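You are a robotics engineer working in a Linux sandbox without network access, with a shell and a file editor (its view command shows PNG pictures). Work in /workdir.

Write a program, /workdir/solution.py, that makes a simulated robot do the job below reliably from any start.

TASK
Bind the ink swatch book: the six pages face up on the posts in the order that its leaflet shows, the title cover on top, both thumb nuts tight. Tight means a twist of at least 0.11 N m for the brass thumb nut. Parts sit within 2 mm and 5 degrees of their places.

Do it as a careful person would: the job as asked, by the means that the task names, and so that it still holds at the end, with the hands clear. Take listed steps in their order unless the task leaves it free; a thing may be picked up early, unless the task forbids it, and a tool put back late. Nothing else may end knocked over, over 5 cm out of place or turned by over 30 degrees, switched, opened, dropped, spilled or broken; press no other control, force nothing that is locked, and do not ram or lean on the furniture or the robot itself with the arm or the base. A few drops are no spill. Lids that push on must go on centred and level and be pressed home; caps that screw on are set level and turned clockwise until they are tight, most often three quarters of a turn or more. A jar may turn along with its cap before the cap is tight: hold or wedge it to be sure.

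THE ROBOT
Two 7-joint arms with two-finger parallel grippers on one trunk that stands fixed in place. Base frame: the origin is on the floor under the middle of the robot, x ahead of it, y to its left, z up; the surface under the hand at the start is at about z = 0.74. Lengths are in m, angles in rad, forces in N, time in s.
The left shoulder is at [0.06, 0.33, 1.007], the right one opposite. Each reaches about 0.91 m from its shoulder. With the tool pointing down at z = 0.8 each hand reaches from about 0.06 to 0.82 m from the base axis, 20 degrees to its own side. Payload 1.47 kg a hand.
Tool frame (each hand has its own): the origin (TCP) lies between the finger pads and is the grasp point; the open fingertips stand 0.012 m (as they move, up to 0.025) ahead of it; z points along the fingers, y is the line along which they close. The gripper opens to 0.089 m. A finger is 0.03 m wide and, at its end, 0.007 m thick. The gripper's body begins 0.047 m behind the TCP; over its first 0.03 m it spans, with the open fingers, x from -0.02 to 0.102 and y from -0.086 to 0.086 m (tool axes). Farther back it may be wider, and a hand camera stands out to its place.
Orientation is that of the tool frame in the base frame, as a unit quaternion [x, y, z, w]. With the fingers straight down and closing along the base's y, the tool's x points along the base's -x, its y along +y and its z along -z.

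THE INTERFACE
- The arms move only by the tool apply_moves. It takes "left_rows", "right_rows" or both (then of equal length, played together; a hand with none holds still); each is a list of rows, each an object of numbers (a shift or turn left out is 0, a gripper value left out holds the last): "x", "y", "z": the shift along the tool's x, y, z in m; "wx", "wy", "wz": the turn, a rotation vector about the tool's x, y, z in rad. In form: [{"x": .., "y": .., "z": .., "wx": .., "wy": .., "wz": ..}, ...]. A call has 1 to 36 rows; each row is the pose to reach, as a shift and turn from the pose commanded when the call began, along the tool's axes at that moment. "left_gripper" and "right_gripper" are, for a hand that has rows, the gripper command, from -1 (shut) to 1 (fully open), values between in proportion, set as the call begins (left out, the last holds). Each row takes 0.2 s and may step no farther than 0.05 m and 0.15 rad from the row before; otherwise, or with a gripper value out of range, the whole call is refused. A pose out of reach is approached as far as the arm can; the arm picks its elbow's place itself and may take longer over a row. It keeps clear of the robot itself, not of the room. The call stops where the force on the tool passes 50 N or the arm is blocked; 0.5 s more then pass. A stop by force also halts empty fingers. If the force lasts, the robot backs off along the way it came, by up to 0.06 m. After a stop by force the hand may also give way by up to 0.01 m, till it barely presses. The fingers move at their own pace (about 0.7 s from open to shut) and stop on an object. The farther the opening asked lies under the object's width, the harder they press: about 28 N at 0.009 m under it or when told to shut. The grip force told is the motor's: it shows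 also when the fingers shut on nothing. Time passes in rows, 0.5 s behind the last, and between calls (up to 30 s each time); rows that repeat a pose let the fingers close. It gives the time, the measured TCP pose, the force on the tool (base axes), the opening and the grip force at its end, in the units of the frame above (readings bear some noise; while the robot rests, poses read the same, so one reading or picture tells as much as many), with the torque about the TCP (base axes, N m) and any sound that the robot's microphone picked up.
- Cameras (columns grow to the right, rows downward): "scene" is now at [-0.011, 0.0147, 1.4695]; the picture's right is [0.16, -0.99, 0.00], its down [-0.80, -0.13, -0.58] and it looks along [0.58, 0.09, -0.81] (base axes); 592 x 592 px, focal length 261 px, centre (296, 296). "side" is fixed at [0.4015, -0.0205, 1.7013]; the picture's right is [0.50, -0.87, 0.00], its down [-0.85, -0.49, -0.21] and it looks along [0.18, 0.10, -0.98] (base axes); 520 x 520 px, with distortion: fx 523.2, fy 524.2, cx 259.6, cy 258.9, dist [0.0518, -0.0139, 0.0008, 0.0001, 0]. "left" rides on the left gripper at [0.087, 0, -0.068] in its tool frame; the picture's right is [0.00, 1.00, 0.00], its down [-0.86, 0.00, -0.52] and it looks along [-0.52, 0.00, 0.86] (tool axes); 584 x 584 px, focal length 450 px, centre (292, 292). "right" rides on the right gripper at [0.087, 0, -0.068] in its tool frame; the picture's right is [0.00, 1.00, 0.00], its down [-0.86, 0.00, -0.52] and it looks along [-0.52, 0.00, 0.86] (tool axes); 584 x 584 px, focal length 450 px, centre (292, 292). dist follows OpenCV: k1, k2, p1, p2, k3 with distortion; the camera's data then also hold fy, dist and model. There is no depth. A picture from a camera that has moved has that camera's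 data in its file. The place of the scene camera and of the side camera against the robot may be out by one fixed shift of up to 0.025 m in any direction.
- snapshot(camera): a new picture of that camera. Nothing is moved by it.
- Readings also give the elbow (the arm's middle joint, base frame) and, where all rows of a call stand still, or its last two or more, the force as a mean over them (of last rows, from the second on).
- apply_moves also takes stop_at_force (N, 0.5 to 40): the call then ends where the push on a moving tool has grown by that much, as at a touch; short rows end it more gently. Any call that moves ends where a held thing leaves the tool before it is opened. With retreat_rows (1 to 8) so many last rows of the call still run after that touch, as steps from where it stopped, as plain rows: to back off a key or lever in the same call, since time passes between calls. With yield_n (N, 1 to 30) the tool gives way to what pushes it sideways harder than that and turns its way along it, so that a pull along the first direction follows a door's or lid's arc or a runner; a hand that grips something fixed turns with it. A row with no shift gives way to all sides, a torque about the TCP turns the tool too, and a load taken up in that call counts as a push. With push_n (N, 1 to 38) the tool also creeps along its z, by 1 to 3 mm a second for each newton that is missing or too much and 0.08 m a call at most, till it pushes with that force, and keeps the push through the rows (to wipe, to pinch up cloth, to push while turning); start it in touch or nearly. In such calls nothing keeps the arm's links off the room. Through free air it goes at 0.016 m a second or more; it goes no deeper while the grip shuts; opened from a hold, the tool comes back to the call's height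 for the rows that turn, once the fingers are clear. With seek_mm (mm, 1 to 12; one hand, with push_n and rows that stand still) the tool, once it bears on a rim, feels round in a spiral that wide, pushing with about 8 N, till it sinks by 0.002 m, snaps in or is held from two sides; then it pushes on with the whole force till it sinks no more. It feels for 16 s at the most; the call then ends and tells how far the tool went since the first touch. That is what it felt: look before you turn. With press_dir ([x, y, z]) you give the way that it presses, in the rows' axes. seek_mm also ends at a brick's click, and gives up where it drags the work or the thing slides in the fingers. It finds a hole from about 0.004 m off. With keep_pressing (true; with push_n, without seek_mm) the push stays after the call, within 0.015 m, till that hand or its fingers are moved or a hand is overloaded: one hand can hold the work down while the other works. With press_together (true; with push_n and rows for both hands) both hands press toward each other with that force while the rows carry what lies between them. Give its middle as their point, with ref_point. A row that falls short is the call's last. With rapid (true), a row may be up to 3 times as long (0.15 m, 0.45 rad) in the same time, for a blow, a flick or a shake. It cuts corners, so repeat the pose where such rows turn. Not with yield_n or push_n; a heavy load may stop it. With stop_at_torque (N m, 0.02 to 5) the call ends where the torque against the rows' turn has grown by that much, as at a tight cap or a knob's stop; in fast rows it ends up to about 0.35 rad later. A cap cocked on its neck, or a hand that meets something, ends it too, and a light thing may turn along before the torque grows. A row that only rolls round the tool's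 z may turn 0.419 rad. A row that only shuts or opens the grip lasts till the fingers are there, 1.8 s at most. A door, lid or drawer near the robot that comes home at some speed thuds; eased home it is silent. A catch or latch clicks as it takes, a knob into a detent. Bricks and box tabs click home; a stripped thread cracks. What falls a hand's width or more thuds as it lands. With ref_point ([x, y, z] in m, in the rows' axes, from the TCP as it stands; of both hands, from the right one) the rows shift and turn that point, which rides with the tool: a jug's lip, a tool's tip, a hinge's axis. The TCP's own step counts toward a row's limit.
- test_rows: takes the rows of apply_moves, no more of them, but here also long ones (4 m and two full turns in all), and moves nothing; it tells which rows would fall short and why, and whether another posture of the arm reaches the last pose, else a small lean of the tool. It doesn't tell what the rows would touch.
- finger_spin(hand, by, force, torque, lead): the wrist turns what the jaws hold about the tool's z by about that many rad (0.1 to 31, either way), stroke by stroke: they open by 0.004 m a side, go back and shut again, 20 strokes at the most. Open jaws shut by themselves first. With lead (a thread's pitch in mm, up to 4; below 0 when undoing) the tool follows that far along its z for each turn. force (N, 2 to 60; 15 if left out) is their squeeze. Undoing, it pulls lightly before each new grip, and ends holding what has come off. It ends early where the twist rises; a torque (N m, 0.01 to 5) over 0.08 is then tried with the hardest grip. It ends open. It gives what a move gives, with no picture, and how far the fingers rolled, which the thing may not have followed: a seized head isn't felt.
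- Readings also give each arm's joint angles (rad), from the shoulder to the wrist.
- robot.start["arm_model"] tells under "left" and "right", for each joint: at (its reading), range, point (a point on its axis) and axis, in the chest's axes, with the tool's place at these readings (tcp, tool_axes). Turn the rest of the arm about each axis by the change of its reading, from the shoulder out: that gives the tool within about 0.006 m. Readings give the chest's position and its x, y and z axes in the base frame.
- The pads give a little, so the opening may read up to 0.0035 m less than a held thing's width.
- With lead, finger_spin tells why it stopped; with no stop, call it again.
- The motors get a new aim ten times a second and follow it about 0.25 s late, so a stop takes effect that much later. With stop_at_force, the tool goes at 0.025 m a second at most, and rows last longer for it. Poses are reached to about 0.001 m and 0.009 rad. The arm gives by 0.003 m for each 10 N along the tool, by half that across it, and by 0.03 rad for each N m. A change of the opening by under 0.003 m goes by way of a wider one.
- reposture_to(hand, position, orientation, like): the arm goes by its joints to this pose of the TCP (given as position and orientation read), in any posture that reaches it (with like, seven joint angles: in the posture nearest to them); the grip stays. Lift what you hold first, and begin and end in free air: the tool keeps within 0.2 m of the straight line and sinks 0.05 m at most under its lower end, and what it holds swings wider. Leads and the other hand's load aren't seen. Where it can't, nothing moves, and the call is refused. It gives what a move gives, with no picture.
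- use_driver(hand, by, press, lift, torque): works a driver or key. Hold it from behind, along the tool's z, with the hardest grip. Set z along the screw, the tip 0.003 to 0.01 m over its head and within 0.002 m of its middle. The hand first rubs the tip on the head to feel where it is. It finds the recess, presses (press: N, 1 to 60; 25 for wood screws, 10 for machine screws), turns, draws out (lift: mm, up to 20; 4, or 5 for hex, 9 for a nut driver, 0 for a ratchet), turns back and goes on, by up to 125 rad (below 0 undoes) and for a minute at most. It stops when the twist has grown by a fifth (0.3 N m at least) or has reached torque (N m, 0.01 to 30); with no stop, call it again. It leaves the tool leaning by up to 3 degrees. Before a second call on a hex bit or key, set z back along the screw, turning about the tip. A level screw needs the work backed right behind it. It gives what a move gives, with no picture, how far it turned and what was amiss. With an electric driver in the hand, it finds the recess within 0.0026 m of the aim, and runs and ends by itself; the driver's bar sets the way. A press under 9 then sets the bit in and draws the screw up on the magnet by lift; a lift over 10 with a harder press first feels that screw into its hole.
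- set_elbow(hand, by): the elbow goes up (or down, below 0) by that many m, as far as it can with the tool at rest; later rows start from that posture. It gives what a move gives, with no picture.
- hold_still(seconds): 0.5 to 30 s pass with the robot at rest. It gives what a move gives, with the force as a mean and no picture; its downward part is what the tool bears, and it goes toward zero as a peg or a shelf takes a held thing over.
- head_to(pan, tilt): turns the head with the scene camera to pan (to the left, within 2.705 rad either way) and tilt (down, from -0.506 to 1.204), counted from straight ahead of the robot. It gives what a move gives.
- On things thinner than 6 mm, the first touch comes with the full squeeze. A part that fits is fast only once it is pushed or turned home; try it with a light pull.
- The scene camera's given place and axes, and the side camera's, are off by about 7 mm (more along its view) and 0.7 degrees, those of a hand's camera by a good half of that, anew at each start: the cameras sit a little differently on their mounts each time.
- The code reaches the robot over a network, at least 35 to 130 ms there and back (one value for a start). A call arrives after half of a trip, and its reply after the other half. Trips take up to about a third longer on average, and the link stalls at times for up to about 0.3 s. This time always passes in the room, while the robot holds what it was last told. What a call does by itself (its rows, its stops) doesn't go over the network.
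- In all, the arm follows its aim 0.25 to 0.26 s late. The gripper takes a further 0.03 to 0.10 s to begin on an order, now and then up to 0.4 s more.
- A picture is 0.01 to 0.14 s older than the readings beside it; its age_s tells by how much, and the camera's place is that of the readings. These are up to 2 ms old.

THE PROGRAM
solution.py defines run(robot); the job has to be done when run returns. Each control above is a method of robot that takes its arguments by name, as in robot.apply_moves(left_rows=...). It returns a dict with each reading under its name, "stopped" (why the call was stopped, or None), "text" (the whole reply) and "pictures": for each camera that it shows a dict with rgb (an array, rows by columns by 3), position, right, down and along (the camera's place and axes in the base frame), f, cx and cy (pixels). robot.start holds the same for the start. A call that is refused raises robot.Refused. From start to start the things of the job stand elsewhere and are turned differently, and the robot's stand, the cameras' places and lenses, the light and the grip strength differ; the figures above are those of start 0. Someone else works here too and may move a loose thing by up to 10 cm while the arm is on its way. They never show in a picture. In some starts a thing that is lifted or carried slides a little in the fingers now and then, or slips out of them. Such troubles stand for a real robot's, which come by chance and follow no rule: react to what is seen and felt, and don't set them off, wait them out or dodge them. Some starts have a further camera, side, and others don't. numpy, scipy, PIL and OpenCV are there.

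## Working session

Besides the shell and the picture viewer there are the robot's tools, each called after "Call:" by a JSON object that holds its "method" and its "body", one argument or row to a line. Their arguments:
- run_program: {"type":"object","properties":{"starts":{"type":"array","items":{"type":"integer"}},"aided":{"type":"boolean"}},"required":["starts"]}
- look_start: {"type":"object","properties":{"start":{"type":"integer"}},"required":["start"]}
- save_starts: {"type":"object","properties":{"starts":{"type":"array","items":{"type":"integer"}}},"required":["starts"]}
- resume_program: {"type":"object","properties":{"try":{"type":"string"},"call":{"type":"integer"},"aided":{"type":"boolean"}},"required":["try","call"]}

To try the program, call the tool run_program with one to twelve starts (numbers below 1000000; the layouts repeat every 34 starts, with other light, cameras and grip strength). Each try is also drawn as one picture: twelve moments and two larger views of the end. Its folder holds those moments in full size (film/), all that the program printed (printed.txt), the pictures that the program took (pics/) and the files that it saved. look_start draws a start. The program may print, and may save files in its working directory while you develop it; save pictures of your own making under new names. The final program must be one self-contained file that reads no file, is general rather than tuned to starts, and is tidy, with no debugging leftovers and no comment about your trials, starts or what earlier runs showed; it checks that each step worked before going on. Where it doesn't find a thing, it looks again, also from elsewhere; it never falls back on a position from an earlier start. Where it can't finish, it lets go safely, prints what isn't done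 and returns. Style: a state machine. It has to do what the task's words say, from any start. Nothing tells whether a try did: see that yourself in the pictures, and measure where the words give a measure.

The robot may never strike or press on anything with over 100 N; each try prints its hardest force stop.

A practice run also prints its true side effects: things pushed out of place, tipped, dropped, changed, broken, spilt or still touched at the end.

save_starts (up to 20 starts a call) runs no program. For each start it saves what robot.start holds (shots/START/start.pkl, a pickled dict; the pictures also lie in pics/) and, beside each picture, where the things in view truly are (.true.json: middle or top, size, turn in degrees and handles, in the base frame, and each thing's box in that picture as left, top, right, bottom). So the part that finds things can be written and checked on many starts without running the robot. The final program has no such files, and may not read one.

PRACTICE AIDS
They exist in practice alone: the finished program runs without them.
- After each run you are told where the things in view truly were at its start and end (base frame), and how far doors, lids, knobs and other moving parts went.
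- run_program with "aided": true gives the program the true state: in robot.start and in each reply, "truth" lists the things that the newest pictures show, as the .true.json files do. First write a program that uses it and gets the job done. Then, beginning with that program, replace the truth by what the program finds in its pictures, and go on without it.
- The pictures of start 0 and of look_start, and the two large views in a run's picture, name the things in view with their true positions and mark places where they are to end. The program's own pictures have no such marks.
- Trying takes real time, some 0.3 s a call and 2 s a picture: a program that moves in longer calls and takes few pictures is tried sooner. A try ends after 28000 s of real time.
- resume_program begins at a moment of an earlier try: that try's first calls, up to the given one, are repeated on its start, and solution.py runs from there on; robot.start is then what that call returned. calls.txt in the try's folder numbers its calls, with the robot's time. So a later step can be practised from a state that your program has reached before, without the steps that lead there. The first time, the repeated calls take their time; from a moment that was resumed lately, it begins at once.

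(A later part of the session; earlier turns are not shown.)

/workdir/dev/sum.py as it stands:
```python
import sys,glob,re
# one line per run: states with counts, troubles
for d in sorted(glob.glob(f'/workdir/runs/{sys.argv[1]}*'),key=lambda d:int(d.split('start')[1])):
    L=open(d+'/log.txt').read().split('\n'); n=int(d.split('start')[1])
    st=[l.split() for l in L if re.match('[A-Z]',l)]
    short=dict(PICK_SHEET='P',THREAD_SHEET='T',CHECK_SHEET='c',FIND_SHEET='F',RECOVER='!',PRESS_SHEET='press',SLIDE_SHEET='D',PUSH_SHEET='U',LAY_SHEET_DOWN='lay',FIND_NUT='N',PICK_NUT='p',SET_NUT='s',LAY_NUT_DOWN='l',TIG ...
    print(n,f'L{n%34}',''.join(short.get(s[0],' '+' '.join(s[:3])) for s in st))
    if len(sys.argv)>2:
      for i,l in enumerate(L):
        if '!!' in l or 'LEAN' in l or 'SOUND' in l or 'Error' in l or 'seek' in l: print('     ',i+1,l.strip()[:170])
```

Call:
{"method": "run_program", "body": {
  "starts": [341,343,347,350,352,355,358,361,363,366,369,371],
  "aided": true
}}

```text
start 341: the program ran to its end; ended at 1397 s after 740 calls; force stops 0; side effects: none; picture: runs/024_start341/film.png
truly, at the start (base frame, m): black swatch page middle [0.59, -0.18, 0.761], turned 3.0 degrees; purple swatch page middle [0.59, 0.135, 0.761], turned -2.0 degrees; blue swatch page middle [0.59, -0.265, 0.761], turned 178.0 degrees; teal swatch page middle [0.59, 0.305, 0.761], turned 1.0 degrees; green swatch page middle [0.59, 0.22, 0.761], turned -178.0 degrees; red swatch page middle [0.59, -0.095, 0.761], turned -3.0 degrees; title cover middle [0.71, 0.1, 0.761], turned -93.0 degrees; brass thumb nut middle [0.729, 0.254, 0.757], turned -156.0 degrees; brass thumb nut middle [0.668, -0.267, 0.757], turned 31.0 degrees; post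 cover middle [0.6, 0.02, 0.767], turned -90.0 degrees; grey project board middle [0.635, 0.02, 0.75], turned -90.0 degrees
truly, at the end (base frame, m): black swatch page middle [0.6, 0.021, 0.756], turned -91.0 degrees; purple swatch page middle [0.6, 0.02, 0.759], turned -91.0 degrees; blue swatch page middle [0.6, 0.02, 0.761], turned -91.0 degrees; teal swatch page middle [0.6, 0.021, 0.764], turned -91.0 degrees; green swatch page middle [0.6, 0.02, 0.766], turned -91.0 degrees; red swatch page middle [0.6, 0.02, 0.768], turned -90.0 degrees; title cover middle [0.6, 0.02, 0.771], turned -91.0 degrees; brass thumb nut middle [0.617, 0.052, 0.778], turned 90.0 degrees; brass thumb nut middle [0.617, -0.012, 0.778], turned -4.0 degrees; address label middle [0.575, 0.71, 0.815], turned -90.0 degrees; label feeder middle [0.616, 0.71, 0.777], turned -90.0 degrees; post cover middle [0.6, 0.021, 0.767], turned -91.0 degrees; grey project board middle [0.635, 0.02, 0.75], turned -90.0 degrees

start 343: the program ran to its end; ended at 1373 s after 762 calls; force stops 0; side effects: none; picture: runs/024_start343/film.png
truly, at the start (base frame, m): black swatch page middle [0.59, -0.23, 0.761], turned 3.0 degrees; purple swatch page middle [0.59, 0.085, 0.761], turned -2.0 degrees; blue swatch page middle [0.59, -0.315, 0.761], turned 178.0 degrees; teal swatch page middle [0.59, 0.255, 0.761], turned 1.0 degrees; green swatch page middle [0.59, 0.17, 0.761], turned -178.0 degrees; red swatch page middle [0.59, -0.145, 0.761], turned -3.0 degrees; title cover middle [0.71, 0.05, 0.761], turned -93.0 degrees; brass thumb nut middle [0.501, 0.009, 0.748], turned -67.0 degrees; brass thumb nut middle [0.692, -0.265, 0.757], turned 79.0 degrees; post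 cover middle [0.6, -0.03, 0.767], turned -90.0 degrees; grey project board middle [0.635, -0.03, 0.75], turned -90.0 degrees
truly, at the end (base frame, m): black swatch page middle [0.6, -0.029, 0.756], turned -92.0 degrees; purple swatch page middle [0.6, -0.029, 0.759], turned -91.0 degrees; blue swatch page middle [0.6, -0.029, 0.761], turned -91.0 degrees; teal swatch page middle [0.6, -0.029, 0.764], turned -91.0 degrees; green swatch page middle [0.6, -0.029, 0.766], turned -91.0 degrees; red swatch page middle [0.6, -0.029, 0.768], turned -91.0 degrees; title cover middle [0.6, -0.029, 0.771], turned -91.0 degrees; brass thumb nut middle [0.617, 0.003, 0.778], turned -72.0 degrees; brass thumb nut middle [0.617, -0.061, 0.778], turned 151.0 degrees; address label middle [0.575, 0.66, 0.815], turned -90.0 degrees; label feeder middle [0.616, 0.66, 0.777], turned -90.0 degrees; post cover middle [0.6, -0.029, 0.767], turned -91.0 degrees; grey project board middle [0.635, -0.03, 0.75], turned -90.0 degrees

start 347: the program ran to its end; ended at 1425 s after 760 calls; force stops 0; side effects: none; picture: runs/024_start347/film.png
truly, at the start (base frame, m): black swatch page middle [0.69, -0.18, 0.761], turned 3.0 degrees; purple swatch page middle [0.69, 0.135, 0.761], turned -2.0 degrees; blue swatch page middle [0.69, -0.265, 0.761], turned 178.0 degrees; teal swatch page middle [0.69, 0.305, 0.761], turned 1.0 degrees; green swatch page middle [0.69, 0.22, 0.761], turned -178.0 degrees; red swatch page middle [0.69, -0.095, 0.761], turned -3.0 degrees; title cover middle [0.81, 0.1, 0.761], turned -93.0 degrees; brass thumb nut middle [0.555, 0.084, 0.745], turned 69.0 degrees; brass thumb nut middle [0.602, -0.287, 0.748], turned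 -101.0 degrees; post cover middle [0.7, 0.02, 0.767], turned -90.0 degrees; grey project board middle [0.735, 0.02, 0.75], turned -90.0 degrees
truly, at the end (base frame, m): black swatch page middle [0.701, 0.02, 0.756], turned -91.0 degrees; purple swatch page middle [0.701, 0.019, 0.759], turned -91.0 degrees; blue swatch page middle [0.701, 0.02, 0.761], turned -91.0 degrees; teal swatch page middle [0.701, 0.019, 0.764], turned -90.0 degrees; green swatch page middle [0.701, 0.019, 0.766], turned -90.0 degrees; red swatch page middle [0.701, 0.02, 0.768], turned -90.0 degrees; title cover middle [0.7, 0.02, 0.771], turned -91.0 degrees; brass thumb nut middle [0.718, 0.051, 0.778], turned -3.0 degrees; brass thumb nut middle [0.717, -0.013, 0.778], turned 162.0 degrees; address label middle [0.675, 0.71, 0.815], turned -90.0 degrees; label feeder middle [0.716, 0.71, 0.777], turned -90.0 degrees

start 350: the program ran to its end; ended at 1707 s after 903 calls; force stops 0; side effects: none; picture: runs/024_start350/film.png
truly, at the start (base frame, m): black swatch page middle [0.59, -0.13, 0.761], turned 3.0 degrees; purple swatch page middle [0.59, 0.185, 0.761], turned -2.0 degrees; blue swatch page middle [0.59, -0.215, 0.761], turned 178.0 degrees; teal swatch page middle [0.59, 0.355, 0.761], turned 1.0 degrees; green swatch page middle [0.59, 0.27, 0.761], turned -178.0 degrees; red swatch page middle [0.59, -0.045, 0.761], turned -3.0 degrees; title cover middle [0.71, 0.15, 0.761], turned -93.0 degrees; brass thumb nut middle [0.768, -0.03, 0.748], turned 100.0 degrees; brass thumb nut middle [0.516, 0.056, 0.757], turned -166.0 degrees; post cover middle [0.6, 0.07, 0.767], turned -90.0 degrees; grey project board middle [0.635, 0.07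, 0.75], turned -90.0 degrees
truly, at the end (base frame, m): black swatch page middle [0.603, 0.071, 0.756], turned -91.0 degrees; purple swatch page middle [0.604, 0.071, 0.759], turned -91.0 degrees; blue swatch page middle [0.604, 0.071, 0.761], turned -91.0 degrees; teal swatch page middle [0.604, 0.071, 0.764], turned -91.0 degrees; green swatch page middle [0.603, 0.071, 0.766], turned -90.0 degrees; red swatch page middle [0.603, 0.071, 0.768], turned -90.0 degrees; title cover middle [0.603, 0.072, 0.771], turned -90.0 degrees; brass thumb nut middle [0.62, 0.039, 0.778], turned -162.0 degrees; brass thumb nut middle [0.62, 0.103, 0.778], turned -136.0 degrees; address label middle [0.576, 0.76, 0.815], turned -90.0 degrees; label feeder middle [0.616, 0.76, 0.777], turned -90.0 degrees; post cover middle [0.603, 0.071, 0.767], turned -90.0 degrees; grey project board middle [0.638, 0.071, 0.75], turned -90.0 degrees

start 352: the program ran to its end; ended at 1584 s after 835 calls; force stops 0; side effects: none; picture: runs/024_start352/film.png
truly, at the start (base frame, m): black swatch page middle [0.54, -0.23, 0.761], turned 3.0 degrees; purple swatch page middle [0.54, 0.085, 0.761], turned -2.0 degrees; blue swatch page middle [0.54, -0.315, 0.761], turned 178.0 degrees; teal swatch page middle [0.54, 0.255, 0.761], turned 1.0 degrees; green swatch page middle [0.54, 0.17, 0.761], turned -178.0 degrees; red swatch page middle [0.54, -0.145, 0.761], turned -3.0 degrees; title cover middle [0.66, 0.05, 0.761], turned -93.0 degrees; brass thumb nut middle [0.625, -0.134, 0.757], turned 86.0 degrees; brass thumb nut middle [0.453, -0.273, 0.75], turned -90.0 degrees; post cover middle [0.55, -0.03, 0.767], turned -90.0 degrees; grey project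 board middle [0.585, -0.03, 0.75], turned -90.0 degrees
truly, at the end (base frame, m): black swatch page middle [0.55, -0.029, 0.756], turned -90.0 degrees; purple swatch page middle [0.55, -0.029, 0.759], turned -91.0 degrees; blue swatch page middle [0.551, -0.029, 0.761], turned -90.0 degrees; teal swatch page middle [0.551, -0.03, 0.764], turned -90.0 degrees; green swatch page middle [0.55, -0.029, 0.766], turned -90.0 degrees; red swatch page middle [0.55, -0.029, 0.768], turned -90.0 degrees; title cover middle [0.55, -0.029, 0.771], turned -90.0 degrees; brass thumb nut middle [0.567, -0.061, 0.778], turned 39.0 degrees; brass thumb nut middle [0.567, 0.003, 0.778], turned -25.0 degrees; address label middle [0.525, 0.66, 0.815], turned -90.0 degrees; label feeder middle [0.566, 0.66, 0.777], turned -90.0 degrees; post cover middle [0.55, -0.029, 0.767], turned -90.0 degrees; grey project board middle [0.585, -0.03, 0.75], turned -90.0 degrees; swatch book leaflet middle [0.868, 0.068, 0.873], turned -87.0 degrees

start 355: the program ran to its end; ended at 1454 s after 757 calls; force stops 0; side effects: none; picture: runs/024_start355/film.png
truly, at the start (base frame, m): black swatch page middle [0.54, -0.23, 0.761], turned 3.0 degrees; purple swatch page middle [0.54, 0.085, 0.761], turned -2.0 degrees; blue swatch page middle [0.54, -0.315, 0.761], turned 178.0 degrees; teal swatch page middle [0.54, 0.255, 0.761], turned 1.0 degrees; green swatch page middle [0.54, 0.17, 0.761], turned -178.0 degrees; red swatch page middle [0.54, -0.145, 0.761], turned -3.0 degrees; title cover middle [0.66, 0.05, 0.761], turned -93.0 degrees; brass thumb nut middle [0.72, -0.082, 0.747], turned 38.0 degrees; brass thumb nut middle [0.625, -0.347, 0.757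], turned 103.0 degrees; post cover middle [0.55, -0.03, 0.767], turned -90.0 degrees; grey project board middle [0.585, -0.03, 0.75], turned -90.0 degrees
truly, at the end (base frame, m): black swatch page middle [0.55, -0.029, 0.756], turned -90.0 degrees; purple swatch page middle [0.551, -0.029, 0.759], turned -90.0 degrees; blue swatch page middle [0.551, -0.028, 0.761], turned -90.0 degrees; teal swatch page middle [0.55, -0.028, 0.764], turned -90.0 degrees; green swatch page middle [0.55, -0.029, 0.766], turned -90.0 degrees; red swatch page middle [0.55, -0.029, 0.768], turned -90.0 degrees; title cover middle [0.55, -0.029, 0.771], turned -90.0 degrees; brass thumb nut middle [0.568, 0.003, 0.778], turned 120.0 degrees; brass thumb nut middle [0.568, -0.061, 0.778], turned -70.0 degrees; address label middle [0.525, 0.66, 0.815], turned -90.0 degrees; label feeder middle [0.566, 0.66, 0.777], turned -90.0 degrees; post cover middle [0.551, -0.029, 0.767], turned -90.0 degrees; grey project board middle [0.585, -0.03, 0.75], turned -90.0 degrees

start 358: the program ran to its end; ended at 1292 s after 689 calls; force stops 0; side effects: none; picture: runs/024_start358/film.png
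truly, at the start (base frame, m): black swatch page middle [0.59, -0.13, 0.761], turned 3.0 degrees; purple swatch page middle [0.59, 0.185, 0.761], turned -2.0 degrees; blue swatch page middle [0.59, -0.215, 0.761], turned 178.0 degrees; teal swatch page middle [0.59, 0.355, 0.761], turned 1.0 degrees; green swatch page middle [0.59, 0.27, 0.761], turned -178.0 degrees; red swatch page middle [0.59, -0.045, 0.761], turned -3.0 degrees; title cover middle [0.71, 0.15, 0.761], turned -93.0 degrees; brass thumb nut middle [0.486, -0.198, 0.745], turned -102.0 degrees; brass thumb nut middle [0.73, -0.102, 0.757], turned 33.0 degrees; post cover middle [0.6, 0.07, 0.767], turned -90.0 degrees; grey project board middle [0.635, 0.07, 0.75], turned -90.0 degrees
truly, at the end (base frame, m): black swatch page middle [0.599, 0.071, 0.756], turned -90.0 degrees; purple swatch page middle [0.6, 0.071, 0.759], turned -90.0 degrees; blue swatch page middle [0.599, 0.071, 0.761], turned -90.0 degrees; teal swatch page middle [0.599, 0.071, 0.764], turned -90.0 degrees; green swatch page middle [0.599, 0.071, 0.766], turned -90.0 degrees; red swatch page middle [0.6, 0.071, 0.768], turned -90.0 degrees; title cover middle [0.6, 0.071, 0.771], turned -90.0 degrees; brass thumb nut middle [0.616, 0.039, 0.778], turned 122.0 degrees; brass thumb nut middle [0.617, 0.103, 0.778], turned -77.0 degrees; address label middle [0.575, 0.76, 0.815], turned -90.0 degrees; label feeder middle [0.616, 0.76, 0.777], turned -90.0 degrees; post cover middle [0.599, 0.071, 0.767], turned -90.0 degrees; grey project board middle [0.635, 0.07, 0.75], turned -90.0 degrees

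start 361: the program ran to its end; ended at 1527 s after 782 calls; force stops 0; side effects: none; picture: runs/024_start361/film.png
truly, at the start (base frame, m): black swatch page middle [0.59, -0.13, 0.761], turned 3.0 degrees; purple swatch page middle [0.59, 0.185, 0.761], turned -2.0 degrees; blue swatch page middle [0.59, -0.215, 0.761], turned 178.0 degrees; teal swatch page middle [0.59, 0.355, 0.761], turned 1.0 degrees; green swatch page middle [0.59, 0.27, 0.761], turned -178.0 degrees; red swatch page middle [0.59, -0.045, 0.761], turned -3.0 degrees; title cover middle [0.71, 0.15, 0.761], turned -93.0 degrees; brass thumb nut middle [0.683, -0.248, 0.757], turned -121.0 degrees; brass thumb nut middle [0.499, 0.111, 0.75], turned 90.0 degrees; post cover middle [0.6, 0.07, 0.767], turned -90.0 degrees; grey project board middle [0.635, 0.07, 0.75], turned -90.0 degrees
truly, at the end (base frame, m): black swatch page middle [0.6, 0.07, 0.756], turned -90.0 degrees; purple swatch page middle [0.6, 0.07, 0.759], turned -91.0 degrees; blue swatch page middle [0.6, 0.069, 0.761], turned -91.0 degrees; teal swatch page middle [0.6, 0.069, 0.764], turned -91.0 degrees; green swatch page middle [0.601, 0.07, 0.766], turned -91.0 degrees; red swatch page middle [0.6, 0.07, 0.768], turned -90.0 degrees; title cover middle [0.6, 0.07, 0.771], turned -90.0 degrees; brass thumb nut middle [0.617, 0.037, 0.778], turned 84.0 degrees; brass thumb nut middle [0.618, 0.101, 0.778], turned -61.0 degrees; address label middle [0.576, 0.76, 0.815], turned -90.0 degrees; label feeder middle [0.616, 0.76, 0.777], turned -90.0 degrees; post cover middle [0.6, 0.069, 0.767], turned -90.0 degrees; grey project board middle [0.635, 0.07, 0.75], turned -90.0 degrees

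start 363: the program ran to its end; ended at 1434 s after 736 calls; force stops 0; side effects: none; picture: runs/024_start363/film.png
truly, at the start (base frame, m): black swatch page middle [0.64, -0.13, 0.761], turned 3.0 degrees; purple swatch page middle [0.64, 0.185, 0.761], turned -2.0 degrees; blue swatch page middle [0.64, -0.215, 0.761], turned 178.0 degrees; teal swatch page middle [0.64, 0.355, 0.761], turned 1.0 degrees; green swatch page middle [0.64, 0.27, 0.761], turned -178.0 degrees; red swatch page middle [0.64, -0.045, 0.761], turned -3.0 degrees; title cover middle [0.76, 0.15, 0.761], turned -93.0 degrees; brass thumb nut middle [0.537, -0.196, 0.745], turned 147.0 degrees; brass thumb nut middle [0.515, -0.073, 0.745], turned -74.0 degrees; post cover middle [0.65, 0.07, 0.767], turned -90.0 degrees; grey project board middle [0.685, 0.07, 0.75], turned -90.0 degrees
truly, at the end (base frame, m): black swatch page middle [0.65, 0.071, 0.756], turned -91.0 degrees; purple swatch page middle [0.65, 0.071, 0.759], turned -90.0 degrees; blue swatch page middle [0.65, 0.071, 0.761], turned -90.0 degrees; teal swatch page middle [0.65, 0.071, 0.764], turned -90.0 degrees; green swatch page middle [0.65, 0.071, 0.766], turned -90.0 degrees; red swatch page middle [0.65, 0.071, 0.768], turned -90.0 degrees; title cover middle [0.65, 0.071, 0.771], turned -90.0 degrees; brass thumb nut middle [0.667, 0.039, 0.778], turned 132.0 degrees; brass thumb nut middle [0.667, 0.103, 0.778], turned 168.0 degrees; address label middle [0.625, 0.76, 0.815], turned -90.0 degrees; label feeder middle [0.666, 0.76, 0.777], turned -90.0 degrees; post cover middle [0.65, 0.071, 0.767], turned -90.0 degrees

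start 366: the program ran to its end; ended at 1620 s after 824 calls; force stops 0; side effects: none; picture: runs/024_start366/film.png
truly, at the start (base frame, m): black swatch page middle [0.54, -0.23, 0.761], turned 3.0 degrees; purple swatch page middle [0.54, 0.085, 0.761], turned -2.0 degrees; blue swatch page middle [0.54, -0.315, 0.761], turned 178.0 degrees; teal swatch page middle [0.54, 0.255, 0.761], turned 1.0 degrees; green swatch page middle [0.54, 0.17, 0.761], turned -178.0 degrees; red swatch page middle [0.54, -0.145, 0.761], turned -3.0 degrees; title cover middle [0.66, 0.05, 0.761], turned -93.0 degrees; brass thumb nut middle [0.665, -0.22, 0.757], turned -95.0 degrees; brass thumb nut middle [0.438, -0.376, 0.745], turned -84.0 degrees; post cover middle [0.55, -0.03, 0.767], turned -90.0 degrees; grey project board middle [0.585, -0.03, 0.75], turned -90.0 degrees
truly, at the end (base frame, m): black swatch page middle [0.551, -0.029, 0.756], turned -91.0 degrees; purple swatch page middle [0.55, -0.029, 0.759], turned -91.0 degrees; blue swatch page middle [0.551, -0.03, 0.761], turned -91.0 degrees; teal swatch page middle [0.55, -0.03, 0.764], turned -91.0 degrees; green swatch page middle [0.55, -0.03, 0.766], turned -90.0 degrees; red swatch page middle [0.551, -0.03, 0.768], turned -91.0 degrees; title cover middle [0.551, -0.029, 0.771], turned -91.0 degrees; brass thumb nut middle [0.567, 0.002, 0.778], turned -164.0 degrees; brass thumb nut middle [0.567, -0.062, 0.778], turned 29.0 degrees; address label middle [0.526, 0.66, 0.815], turned -90.0 degrees; label feeder middle [0.566, 0.66, 0.777], turned -90.0 degrees; post cover middle [0.55, -0.03, 0.767], turned -90.0 degrees; grey project board middle [0.585, -0.03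, 0.75], turned -90.0 degrees

start 369: the program ran to its end; ended at 1613 s after 860 calls; force stops 0; side effects: none; picture: runs/024_start369/film.png
truly, at the start (base frame, m): black swatch page middle [0.69, -0.13, 0.761], turned 3.0 degrees; purple swatch page middle [0.69, 0.185, 0.761], turned -2.0 degrees; blue swatch page middle [0.69, -0.215, 0.761], turned 178.0 degrees; teal swatch page middle [0.69, 0.355, 0.761], turned 1.0 degrees; green swatch page middle [0.69, 0.27, 0.761], turned -178.0 degrees; red swatch page middle [0.69, -0.045, 0.761], turned -3.0 degrees; title cover middle [0.81, 0.15, 0.761], turned -93.0 degrees; brass thumb nut middle [0.78, -0.165, 0.757], turned -40.0 degrees; brass thumb nut middle [0.618, -0.227, 0.757], turned -90.0 degrees; address label middle [0.675, 0.76, 0.815], turned -90.0 degrees; label feeder middle [0.716, 0.76, 0.777], turned -90.0 degrees
truly, at the end (base frame, m): black swatch page middle [0.7, 0.071, 0.756], turned -90.0 degrees; purple swatch page middle [0.701, 0.071, 0.759], turned -90.0 degrees; blue swatch page middle [0.701, 0.071, 0.761], turned -91.0 degrees; teal swatch page middle [0.701, 0.072, 0.764], turned -91.0 degrees; green swatch page middle [0.701, 0.071, 0.766], turned -90.0 degrees; red swatch page middle [0.701, 0.071, 0.768], turned -90.0 degrees; title cover middle [0.701, 0.071, 0.771], turned -91.0 degrees; brass thumb nut middle [0.718, 0.103, 0.778], turned 134.0 degrees; brass thumb nut middle [0.718, 0.039, 0.778], turned -65.0 degrees; address label middle [0.675, 0.76, 0.815], turned -90.0 degrees; label feeder middle [0.716, 0.76, 0.777], turned -90.0 degrees

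start 371: the program ran to its end; ended at 1457 s after 717 calls; force stops 1, the hardest at 50 N; side effects: none; picture: runs/024_start371/film.png
truly, at the start (base frame, m): black swatch page middle [0.54, -0.13, 0.761], turned 3.0 degrees; purple swatch page middle [0.54, 0.185, 0.761], turned -2.0 degrees; blue swatch page middle [0.54, -0.215, 0.761], turned 178.0 degrees; teal swatch page middle [0.54, 0.355, 0.761], turned 1.0 degrees; green swatch page middle [0.54, 0.27, 0.761], turned -178.0 degrees; red swatch page middle [0.54, -0.045, 0.761], turned -3.0 degrees; title cover middle [0.66, 0.15, 0.761], turned -93.0 degrees; brass thumb nut middle [0.454, -0.018, 0.75], turned -90.0 degrees; brass thumb nut middle [0.685, -0.088, 0.757], turned -144.0 degrees; post cover middle [0.55, 0.07, 0.767], turned -90.0 degrees; grey project board middle [0.585, 0.07, 0.75], turned -90.0 degrees; swatch book leaflet middle [0.829, -0.002, 0.873], turned -88.0 degrees
truly, at the end (base frame, m): black swatch page middle [0.55, 0.071, 0.761], turned -90.0 degrees; purple swatch page middle [0.55, 0.071, 0.756], turned -90.0 degrees; blue swatch page middle [0.55, 0.071, 0.759], turned -90.0 degrees; teal swatch page middle [0.55, 0.071, 0.764], turned -91.0 degrees; green swatch page middle [0.549, 0.07, 0.766], turned -91.0 degrees; red swatch page middle [0.549, 0.071, 0.768], turned -91.0 degrees; title cover middle [0.55, 0.071, 0.771], turned -92.0 degrees; brass thumb nut middle [0.567, 0.102, 0.778], turned -91.0 degrees; brass thumb nut middle [0.567, 0.038, 0.778], turned 34.0 degrees; address label middle [0.525, 0.76, 0.815], turned -90.0 degrees; label feeder middle [0.566, 0.76, 0.777], turned -90.0 degrees; post cover middle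 [0.55, 0.07, 0.767], turned -91.0 degrees; grey project board middle [0.585, 0.07, 0.75], turned -90.0 degrees; swatch book leaflet middle [0.829, -0.002, 0.873], turned -88.0 degrees
```

```bash
cd /workdir; python3 dev/sum.py 024; grep -h "TWIST" runs/024_*/log.txt | cut -c1-300; grep -E "LEAN|BUG|NOJOINTROUTE" runs/024_*/log.txt | cut -c1-220; grep -n "read_leaflet\|leaflet_foot" -B1 runs/024_start371/log.txt | cut -c1-200; grep -h "read_leaflet" runs/*/log.txt | sed -E 's/.*s: //' | sort | uniq -c
```

```text
341 L1 S R C C PTc PTc PTc PT!FPT BACK_OFF teal t187Tc PT!FPTc PTc PTc NpNps! NplNplNplNps! NplNplNplNpso o o Nps! Nps! Npso o o t t I. END t1397 real2258
343 L3 S R C C PTc PTc PT!FPUFPTc PT!FPTc PT BACK_OFF green t270T BACK_OFF green t277T BACK_OFF green t284T BACK_OFF green t290T BACK_OFF green t297T BACK_OFF green t302lay FIND_POSTS green t312FPT BACK_OFF green t342T BACK_OFF green t349T BACK_OFF green t356Tc FIND_POSTS green t368c PTc PT!FPPTc Nps! Nps! Npso o o Nps! NplNps! NplNpso o o t t I. END t1373 real2045
347 L7 S R C C PTc PTc PT!FPTc PT!FPTc PT!FPTc PTc PT!FPPFPPFPUFPTc Nps! Nps! NplNplNpso o o Nps! Nps! Npso o o o t t I. END t1425 real2247
350 L10 S R C C PT!FPTc PT!FPTc PT!FPFPFPUFPTc PTc PT!FPUFP!FPUFPT BACK_OFF green t403Tc PT BACK_OFF red t431T BACK_OFF red t436Tc FIND_POSTS red t446c PT!FPUFPUFPUFPUFPUFPUFPUFPFPFPT BACK_OFF title t695T BACK_OFF title t701T BACK_OFF title t709T BACK_OFF title t714T BACK_OFF title t720T BACK_OFF title t726lay FIND_POSTS title t735FPTc Nps! Nps! NplNpso o o NplNps! NplNps! Npso o o t t I. END t1707 real2580
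352 L12 S R C C PT!FPUFPTc PT BACK_OFF purple t158T BACK_OFF purple t163T BACK_OFF purple t170T BACK_OFF purple t175T BACK_OFF purple t181T BACK_OFF purple t186lay FIND_POSTS purple t196FPTc PTc PTc PTc PT BACK_OFF red t338Tc PT!FPTc NplNps! NplNplNps! Npso o Nps! Nps! NplNp! NpNplNplNpso o t t I. END t1584 real2289
355 L15 S R C C PT!FPFPUFPTc PT!FPTc PTc PT!FPTc PTc PT!FPTc PT!FPUFPUFPUFPT BACK_OFF title t447TcpresscpresscPFcPUFc Nps! NplNps! Npso o o Nps! NplNps! NplNpso o t t I. END t1454 real2320
358 L18 S R C C PT!FPTc PT!Fcpressc PTc PT!FPT BACK_OFF teal t222T BACK_OFF teal t228T BACK_OFF teal t234T BACK_OFF teal t239T BACK_OFF teal t244T BACK_OFF teal t250lay FIND_POSTS teal t258FPTc PT!FPTc PTc PTc Nps! NplNps! Npso o o NplNps! Nps! Npso o t t I. END t1292 real2032
361 L21 S R C C PT!FPUFPUFPTc PT!FP!FPTc PT!FPT BACK_OFF blue t287Tc PT!FPFPTc PT!FPTcpressc PT!FPT BACK_OFF red t458Tc PTc Nps! Nps! NplNplNpso o Nps! NplNpNplNps! Npso o o t t I. END t1527 real2219
363 L23 S R C C PT!FPPUFPTc PTc PTc PT!FP!TlayFPTc PT!FPTc PT!Fcpressc PT!FPUFPUFPTc Nps! Nps! NplNpso o o NplNplNps! Nps! Npsso o o t t I. END t1434 real2231
366 L26 S R C C PT!FPFPFPUFPTc PTc PTc PTc PTc PFPUFPFPUFPFPUFPT BACK_OFF red t443T BACK_OFF red t451T BACK_OFF red t457T BACK_OFF red t462T BACK_OFF red t470T BACK_OFF red t476lay FIND_POSTS red t485FPTc PTc Nps! Nps! NplNplNplNpso o o NplNplNps! NplNps! Npso o t t I. END t1620 real2342
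369 L29 S R C! C C PT!FPUFPUFPUFPTc PT!FPTc PT!FPT!FPTc PT!FPTc PTc PT!FPUFPTc PTc Nps! NplNplNps! NplNplNpso o o Nps! Nps! Npso o o o t t I. END t1613 real2465
371 L31 S R C C PTc PTc PT!FPUFPUFPFPPFPUFPTc PT!FPUFPTc PT!FPUFPT BACK_OFF green t467Tc PTc PT!FPUFPTc NplNps! Nps! Npso o o Nps! NplNps! Npso o t t I. END t1457 real2215
      TWIST 0 [0.06, 0.05, 0.06, 0.02, 0.04, 0.05, 0.07, 0.04, 0.02, 0.07, 0.06, 0.06, 0.05, 0.03, 0.08, 0.03, 0.05, -0.01, 0.05, 0.07, 0.07, -0.01, 0.07, 0.08, 0.03, 0.06, -0.0, -0.0, 0.05] [(0.052, 96.0), (-0.012, 3.0), (0.02, -90.0)] -> [(0.052, 90.0), (-0.012, 2.0), (0.02, -90.0)]
      TWIST 1 [0.02, 0.06, 0.06, 0.07, 0.04, 0.04, 0.02, 0.02, 0.03, 0.03, 0.05, 0.07, 0.06, 0.03, 0.06, 0.03, 0.07, 0.05, 0.07, 0.04, 0.06, 0.05, 0.05, 0.08, 0.06, 0.07, 0.06, 0.04, 0.06] [(0.052, 90.0), (-0.012, 2.0), (0.02, -90.0)] -> [(0.052, 90.0), (-0.012, -4.0), (0.021, -91.0)]
      TWIST 0 [0.03, 0.04, 0.07, 0.04, 0.02, 0.06, 0.04, 0.04, 0.04, 0.06, 0.04, 0.09, 0.04, 0.01, 0.05, 0.06, 0.07, 0.01, 0.04, 0.02, 0.03, 0.06, 0.05, 0.04, 0.03, 0.03, 0.01, 0.03, 0.04] [(0.003, -63.0), (-0.061, 158.0), (-0.03, -89.0)] -> [(0.002, -72.0), (-0.062, 157.0), (-0.029, -91.0)]
      TWIST 1 [0.06, 0.08, 0.07, 0.07, 0.04, 0.06, 0.08, 0.09, 0.04, 0.06, 0.1, 0.07, 0.07, 0.06, 0.08, 0.08, 0.08, 0.06, 0.09, 0.07, 0.06, 0.03, 0.02, 0.06, 0.07, 0.03, 0.08, 0.07, 0.06] [(0.002, -72.0), (-0.062, 157.0), (-0.029, -91.0)] -> [(0.003, -72.0), (-0.061, 151.0), (-0.029, -91.0)]
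      TWIST 0 [0.02, 0.06, 0.08, 0.07, 0.1, 0.11, 0.05, 0.15, 0.09, 0.1, 0.08, 0.04, 0.07, 0.1, 0.12, 0.04, 0.08, 0.13, 0.09, 0.07, 0.1, 0.06, 0.08, 0.13, 0.09, 0.08, 0.11, 0.07, 0.14] [(0.052, 6.0), (-0.012, 170.0), (0.019, -89.0)] -> [(0.051, -2.0), (-0.013, 169.0), (0.019, -90.0)]
      TWIST 1 [0.04, 0.03, 0.04, 0.05, 0.06, 0.06, 0.08, 0.04, 0.04, 0.04, 0.03, 0.06, 0.04, 0.04, 0.06, 0.05, 0.05, 0.06, 0.05, 0.05, 0.07, 0.04, 0.07, 0.01, 0.04, 0.03, 0.06, 0.01, 0.08] [(0.051, -2.0), (-0.013, 169.0), (0.019, -90.0)] -> [(0.051, -3.0), (-0.013, 162.0), (0.02, -91.0)]
      TWIST 0 [0.09, 0.11, 0.06, 0.08, 0.1, 0.09, 0.1, 0.07, 0.06, 0.07, 0.06, 0.07, 0.06, 0.07, 0.07, 0.08, 0.07, 0.08, 0.07, 0.09, 0.05, 0.1, 0.1, 0.08, 0.04, 0.1, 0.12, 0.08, 0.07] [(0.038, -156.0), (0.102, -124.0), (0.07, -90.0)] -> [(0.039, -156.0), (0.103, -136.0), (0.071, -90.0)]
      TWIST 1 [0.08, 0.07, 0.07, 0.06, 0.11, 0.06, 0.08, 0.08, 0.06, 0.1, 0.07, 0.1, 0.08, 0.1, 0.11, 0.09, 0.1, 0.08, 0.11, 0.1, 0.11, 0.08, 0.1, 0.09, 0.08, 0.1, 0.11, 0.12, 0.1] [(0.039, -156.0), (0.103, -136.0), (0.071, -90.0)] -> [(0.039, -162.0), (0.103, -136.0), (0.071, -90.0)]
      TWIST 0 [0.01, 0.02, 0.04, 0.03, 0.03, 0.03, 0.04, -0.0, 0.04, 0.04, 0.01, -0.0, -0.02, 0.01, 0.04, 0.03, 0.02, 0.07, 0.05, 0.03, 0.04, -0.01, -0.03, 0.04, 0.05, 0.02, -0.01, 0.0, 0.04] [(-0.061, 43.0), (0.003, -19.0), (-0.029, -90.0)] -> [(-0.061, 43.0), (0.003, -25.0), (-0.029, -90.0)]
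      TWIST 1 [0.08, 0.06, 0.05, 0.08, 0.07, 0.04, 0.04, 0.11, 0.09, 0.09, 0.08, 0.06, 0.07, 0.05, 0.07, 0.06, 0.06, 0.08, 0.08, 0.11, 0.05, 0.07, -0.0, 0.06, 0.07, 0.07, 0.07, 0.08, 0.08] [(-0.061, 43.0), (0.003, -25.0), (-0.029, -90.0)] -> [(-0.061, 39.0), (0.003, -25.0), (-0.029, -90.0)]
      TWIST 0 [0.05, 0.07, 0.06, 0.04, 0.07, 0.08, 0.04, 0.06, 0.06, 0.07, 0.04, 0.07, 0.1, 0.07, 0.08, 0.08, 0.12, 0.08, 0.14, 0.08, 0.1, 0.06, 0.08, 0.08, 0.12, 0.09, 0.09, 0.07, 0.06] [(0.002, 130.0), (-0.062, -62.0), (-0.03, -90.0)] -> [(0.003, 119.0), (-0.061, -63.0), (-0.029, -90.0)]
      TWIST 1 [0.04, 0.07, 0.06, 0.1, 0.07, 0.05, 0.1, 0.1, 0.08, 0.07, -0.02, 0.08, 0.04, 0.11, 0.09, 0.07, 0.06, 0.09, 0.1, 0.07, 0.05, 0.07, 0.07, 0.08, 0.12, 0.06, 0.1, 0.09, 0.12] [(0.003, 119.0), (-0.061, -63.0), (-0.029, -90.0)] -> [(0.003, 120.0), (-0.061, -70.0), (-0.029, -90.0)]
      TWIST 0 [0.04, 0.06, 0.09, 0.05, 0.06, 0.02, 0.06, 0.04, 0.07, 0.07, 0.06, 0.04, 0.07, 0.06, 0.07, 0.12, 0.03, 0.07, 0.07, 0.07, 0.08, 0.04, 0.05, 0.04, 0.12, -0.02, 0.09, 0.07, 0.05] [(0.039, 125.0), (0.103, -69.0), (0.071, -89.0)] -> [(0.038, 124.0), (0.102, -77.0), (0.07, -91.0)]
      TWIST 1 [0.07, 0.06, 0.07, 0.05, 0.04, 0.06, 0.09, 0.08, 0.02, 0.04, 0.06, -0.01, 0.03, 0.08, 0.02, 0.06, 0.07, 0.08, 0.08, 0.05, 0.08, 0.07, 0.08, 0.08, 0.02, 0.06, 0.06, 0.09, 0.07] [(0.038, 124.0), (0.102, -77.0), (0.07, -91.0)] -> [(0.039, 122.0), (0.103, -77.0), (0.071, -90.0)]
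      TWIST 0 [0.09, 0.09, 0.09, 0.13, 0.08, 0.09, 0.09, 0.07, 0.09, 0.07, 0.1, 0.09, 0.06, 0.06, 0.07, 0.07, 0.1, 0.07, 0.07, 0.09, 0.09, 0.07, 0.06, 0.03, 0.07, 0.04, 0.06, 0.08, 0.04] [(0.038, 94.0), (0.102, -56.0), (0.07, -89.0)] -> [(0.037, 93.0), (0.101, -62.0), (0.07, -91.0)]
      TWIST 1 [0.03, 0.08, 0.06, 0.06, 0.08, 0.03, 0.02, 0.02, 0.05, 0.07, 0.06, 0.08, 0.05, 0.06, 0.06, 0.07, 0.08, 0.05, 0.04, 0.09, 0.06, 0.08, 0.09, 0.05, 0.05, 0.07, 0.05, 0.06, 0.08] [(0.037, 93.0), (0.101, -62.0), (0.07, -91.0)] -> [(0.037, 84.0), (0.101, -61.0), (0.069, -90.0)]
      TWIST 0 [0.06, 0.06, 0.01, 0.03, 0.01, 0.06, 0.05, 0.03, 0.03, 0.04, 0.04, 0.01, 0.04, 0.03, 0.0, 0.05, 0.03, 0.02, 0.04, 0.03, 0.07, -0.02, 0.01, 0.04, 0.03, -0.02, 0.06, 0.06, 0.05] [(0.038, 138.0), (0.102, 171.0), (0.07, -90.0)] -> [(0.038, 138.0), (0.102, 168.0), (0.07, -90.0)]
      TWIST 1 [0.06, 0.07, 0.07, 0.1, 0.06, 0.06, 0.1, 0.1, 0.1, 0.08, 0.1, 0.09, 0.11, 0.07, 0.12, 0.09, 0.12, 0.09, 0.07, 0.09, 0.08, 0.08, 0.08, 0.11, 0.1, 0.1, 0.1, 0.04, 0.07] [(0.038, 138.0), (0.102, 168.0), (0.07, -90.0)] -> [(0.039, 132.0), (0.103, 168.0), (0.071, -90.0)]
      TWIST 0 [0.02, 0.04, 0.06, 0.04, 0.06, -0.02, 0.04, 0.07, 0.04, 0.06, 0.03, 0.05, 0.06, -0.0, 0.04, 0.04, 0.02, 0.06, 0.01, 0.06, 0.05, 0.03, 0.05, 0.05, 0.01, 0.05, 0.03, 0.06, 0.03] [(0.002, -155.0), (-0.062, 43.0), (-0.03, -90.0)] -> [(0.002, -164.0), (-0.062, 42.0), (-0.03, -91.0)]
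      TWIST 1 [0.06, 0.1, 0.04, 0.03, 0.02, 0.03, 0.07, 0.03, 0.05, 0.05, 0.05, 0.06, 0.06, 0.05, 0.07, 0.03, 0.05, 0.07, 0.06, 0.07, 0.07, 0.12, 0.09, 0.06, 0.06, 0.04, 0.1, 0.04, 0.05] [(0.002, -164.0), (-0.062, 42.0), (-0.03, -91.0)] -> [(0.002, -164.0), (-0.062, 29.0), (-0.03, -90.0)]
      TWIST 0 [0.03, 0.04, 0.01, 0.02, 0.04, -0.01, 0.04, 0.03, 0.04, 0.04, 0.07, 0.04, 0.05, 0.02, 0.03, 0.04, 0.02, 0.06, 0.06, 0.06, 0.11, 0.07, 0.03, 0.06, 0.04, 0.07, 0.05, 0.07, 0.07] [(0.102, 143.0), (0.038, -60.0), (0.07, -90.0)] -> [(0.102, 133.0), (0.038, -61.0), (0.071, -91.0)]
      TWIST 1 [0.07, 0.06, 0.08, 0.09, 0.04, 0.07, 0.05, 0.07, 0.09, 0.08, 0.04, 0.08, 0.09, 0.06, 0.07, 0.06, 0.07, 0.05, 0.06, 0.04, 0.02, 0.02, 0.05, 0.05, 0.04, 0.08, 0.11, 0.12, 0.07] [(0.102, 133.0), (0.038, -61.0), (0.071, -91.0)] -> [(0.103, 134.0), (0.039, -65.0), (0.071, -90.0)]
      TWIST 0 [0.07, 0.09, 0.07, 0.05, 0.06, 0.06, 0.04, 0.07, 0.07, 0.05, 0.1, 0.09, 0.06, 0.09, 0.05, 0.07, 0.06, 0.09, 0.08, 0.07, 0.07, 0.07, 0.08, 0.14, 0.07, 0.11, 0.1, 0.1, 0.09] [(0.102, -80.0), (0.038, 44.0), (0.07, -90.0)] -> [(0.102, -91.0), (0.038, 43.0), (0.07, -91.0)]
      TWIST 1 [0.02, 0.06, 0.09, 0.09, 0.04, 0.06, 0.05, 0.07, 0.06, 0.07, 0.09, 0.05, 0.07, 0.14, 0.04, 0.07, 0.08, 0.05, 0.06, 0.09, 0.06, 0.07, 0.09, 0.1, 0.09, 0.07, 0.08, 0.06, 0.07] [(0.102, -91.0), (0.038, 43.0), (0.07, -91.0)] -> [(0.102, -91.0), (0.038, 34.0), (0.07, -91.0)]
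10-      find_cover 0.1s: None
11:      leaflet_foot 0.0s: 0.137
--
18-    c7 LOOK v3 l [ 481.1   97.8 1242.8] y22 p15 r-29
19:      read_leaflet 0.2s: ['purple', 'blue', 'black', 'teal', 'green', 'red']
    119 ['black', 'purple', 'blue', 'teal', 'green', 'red']
      1 ['purple', 'blue', 'black', 'teal', 'green', 'red']
```

```bash
cd /workdir; ls; ls dev; wc -l src/*; grep -n "read_leaflet\|LOOK" runs/024_start371/log.txt | head -20; grep -n "STOP" runs/024_start371/log.txt | head
```

```text
dev
pics
runs
shots
solution.py
src
start0
ba0.py
bias.py
brief.py
build.sh
cache_009_start12.pkl
cache_009_start18.pkl
cache_010_start37.pkl
cache_010_start41.pkl
cache_010_start44.pkl
cache_010_start48.pkl
cache_010_start49.pkl
cache_010_start55.pkl
cache_010_start57.pkl
cache_010_start60.pkl
cache_010_start62.pkl
cache_010_start63.pkl
cache_010_start64.pkl
cache_010_start65.pkl
data.py
elbows.py
ends.py
ex1.py
ex10.py
ex11.py
ex12.py
ex13.py
ex2.py
ex3.py
ex4.py
ex5.py
ex6.py
ex7.py
ex8.py
ex9.py
grasps.py
kin.py
lib0.py
lib1.py
lib2.py
losses.py
m1.png
m2.png
meas.py
mont.py
moved.py
off.py
pushes.py
recs.py
resume.json
resume.py
snaps.py
sum.py
summ.py
t_cal.py
t_dim.py
t_drift.py
t_drift2.py
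t_find.py
t_gap.py
t_joint.py
t_lay.py
t_leaf.py
t_nut.py
t_plan.py
t_posts.py
t_push.py
t_reach.py
t_slide.py
t_steep.py
t_steep2.py
t_wall.py
x0.npy
z_dev.py
   188 src/a_head.py
   223 src/b_arm.py
   265 src/c_view.py
   190 src/d_sheet.py
   105 src/e_nut.py
   511 src/f_plan.py
   172 src/g_work.py
   571 src/h_binder.py
  2225 total
5:    c3 LOOK v1 l [ 645.2  199.6 1106.4] y180 p-18 r0
8:    c4 LOOK v2 r [ 644.4 -200.6 1104.9] y-180 p-18 r0
18:    c7 LOOK v3 l [ 481.1   97.8 1242.8] y22 p15 r-29
19:      read_leaflet 0.2s: ['purple', 'blue', 'black', 'teal', 'green', 'red']
23:    c9 LOOK v4 l [542.4 150.  895.9] y90 p0 r0
25:    c11 LOOK v5 l [544.7 380.9 889.2] y90 p-28 r-0
27:    c13 LOOK v6 l [537.2 259.1 892.1] y-180 p-15 r-0
29:    c15 LOOK v7 l [544.5 373.4 890.2] y-90 p0 r-0
31:    c17 LOOK v8 l [544.3 143.7 891.8] y-90 p-28 r-0
39:    c19 LOOK v9 l [552.2  72.5 852.4] y-90 p-0 r-0
41:    c21 LOOK v10 l [556.5  59.1 851.4] y180 p-5 r0
48:    c24 LOOK v11 r [ 535.  -242.8  875.5] y90 p0 r0
50:    c26 LOOK v12 r [536.  -14.4 874.5] y90 p-28 r-0
53:    c29 LOOK v13 r [ 529.3 -130.7  876.2] y180 p-15 r0
55:    c31 LOOK v14 r [534.3 -20.2 874.8] y-90 p-0 r-0
58:    c34 LOOK v15 r [ 535.8 -249.4  874.3] y-90 p-28 r0
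67:    c37 LOOK v16 r [549.8  59.7 849.6] y90 p-0 r0
69:    c39 LOOK v17 r [552.8  68.9 850.6] y-180 p-5 r0
77:    c42 LOOK v18 l [537.4 184.3 811.8] y178 p-0 r0
84:    c47 LOOK v19 l [542.7 183.7 808.4] y178 p-0 r0
193:    c103 t215 apply_ r n12 [497.3  85.  778.4] y-92 p-0 r9 o63.9 g0 F[-1.1 -0.5  0. ] el[ 23.9 -20.7 121.1] q[ 0.5  0.6  0.3 -0.4] t_force=3.5 STOP stopped in row 11 (right hand): the force on the tool changed by as much as was asked; the commanded pose now lies on the row's line, as far along as 
216:    c115 t249 apply_ r n12 [497.   95.5 778.7] y-91 p0 r9 o64.0 g0 F[-1.4 -1.4  1.2] el[ 23.8 -20.2 120.9] q[ 0.6  0.7  0.3 -0.4] t_force=3.5 STOP stopped in row 11 (right hand): the force on the tool changed by as much as was asked; the commanded pose now lies on the row's line, as far along as 
231:    c123 t279 apply_ r n15 [536.5  83.9 784.6] y-91 p0 r0 o0.0 g22 F[-0.7 -0.9 -0.3] el[ 27.1 -20.6 117.4] q[ 0.5  0.8  0.3 -0.7] t_force=3.5 STOP stopped in row 15 (right hand): the force on the tool changed by as much as was asked; the commanded pose now lies on the row's line, as far along as 
251:    c136 t317 apply_ l n11 [496.8 119.9 778.1] y97 p-21 r-4 o68.7 g0 F[-0.4 -0.3  0.2] el[ 20.   31.9 127.1] q[-0.1  0.3  0.5 -1.6] t_force=3.5 STOP stopped in row 11 (left hand): the force on the tool changed by as much as was asked; the commanded pose now lies on the row's line, as far along as t
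252:    c137 t318 apply_ l n1 [495.  120.8 780.6] y97 p-20 r-4 o52.1 g28 F[-0.2 -0.1  0.3] el[ 20.   31.8 127.2] q[-0.1  0.3  0.5 -1.6] gripper=-0.1 STOP stopped in row 1 (left hand): the force on the tool passed its limit at 50 N (the readings are from after the stop); the commanded pose is now the mea
291:    c157 t343 apply_ l n15 [549.   69.4 812. ] y90 p0 r-0 o39.5 g0 F[-0.1  0.6 -1.2] el[ 23.7  27.7 124.3] q[ 0.2  0.5  0.3 -0.9]  STOP stopped in row 15 (left hand): the held thing left the tool; the commanded pose is now the measured one
305:    c163 t365 apply_ l n10 [578.5  68.8 793.1] y-90 p0 r1 o0.2 g22 F[ 2.  -0.8 -0.2] el[ 23.6  23.4 122.6] q[ 0.5  0.6 -0.   2. ] t_force=8.0 STOP stopped in row 8 (left hand): the force on the tool changed by as much as was asked; the commanded pose now lies on the row's line, as far along as th
320:    c171 t388 apply_ l n12 [531.9  74.5 782.6] y-86 p0 r0 o64.2 g0 F[-1.2  0.1  1.2] el[ 21.8  24.2 124.2] q[ 0.5  0.5 -0.   2.1] t_force=3.5 STOP stopped in row 12 (left hand): the force on the tool changed by as much as was asked; the commanded pose now lies on the row's line, as far along as t
402:    c214 t467 apply_ l n15 [551.6  69.2 801.5] y-90 p0 r-2 o52.0 g28 F[0.6 0.8 0.6] el[ 23.1  24.3 123.7] q[0.5 0.5 0.  2. ] t_force=3.5 STOP stopped in row 8 (left hand): the force on the tool changed by as much as was asked; the commanded pose now lies on the row's line, as far along as th
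502:    c265 t550 apply_ l n12 [528.8  66.  788.7] y-95 p-0 r0 o67.9 g0 F[0.  0.1 1.3] el[ 21.5  24.  124.7] q[ 0.5  0.5 -0.   2. ] t_force=3.5 STOP stopped in row 12 (left hand): the force on the tool changed by as much as was asked; the commanded pose now lies on the row's line, as far along as t
```

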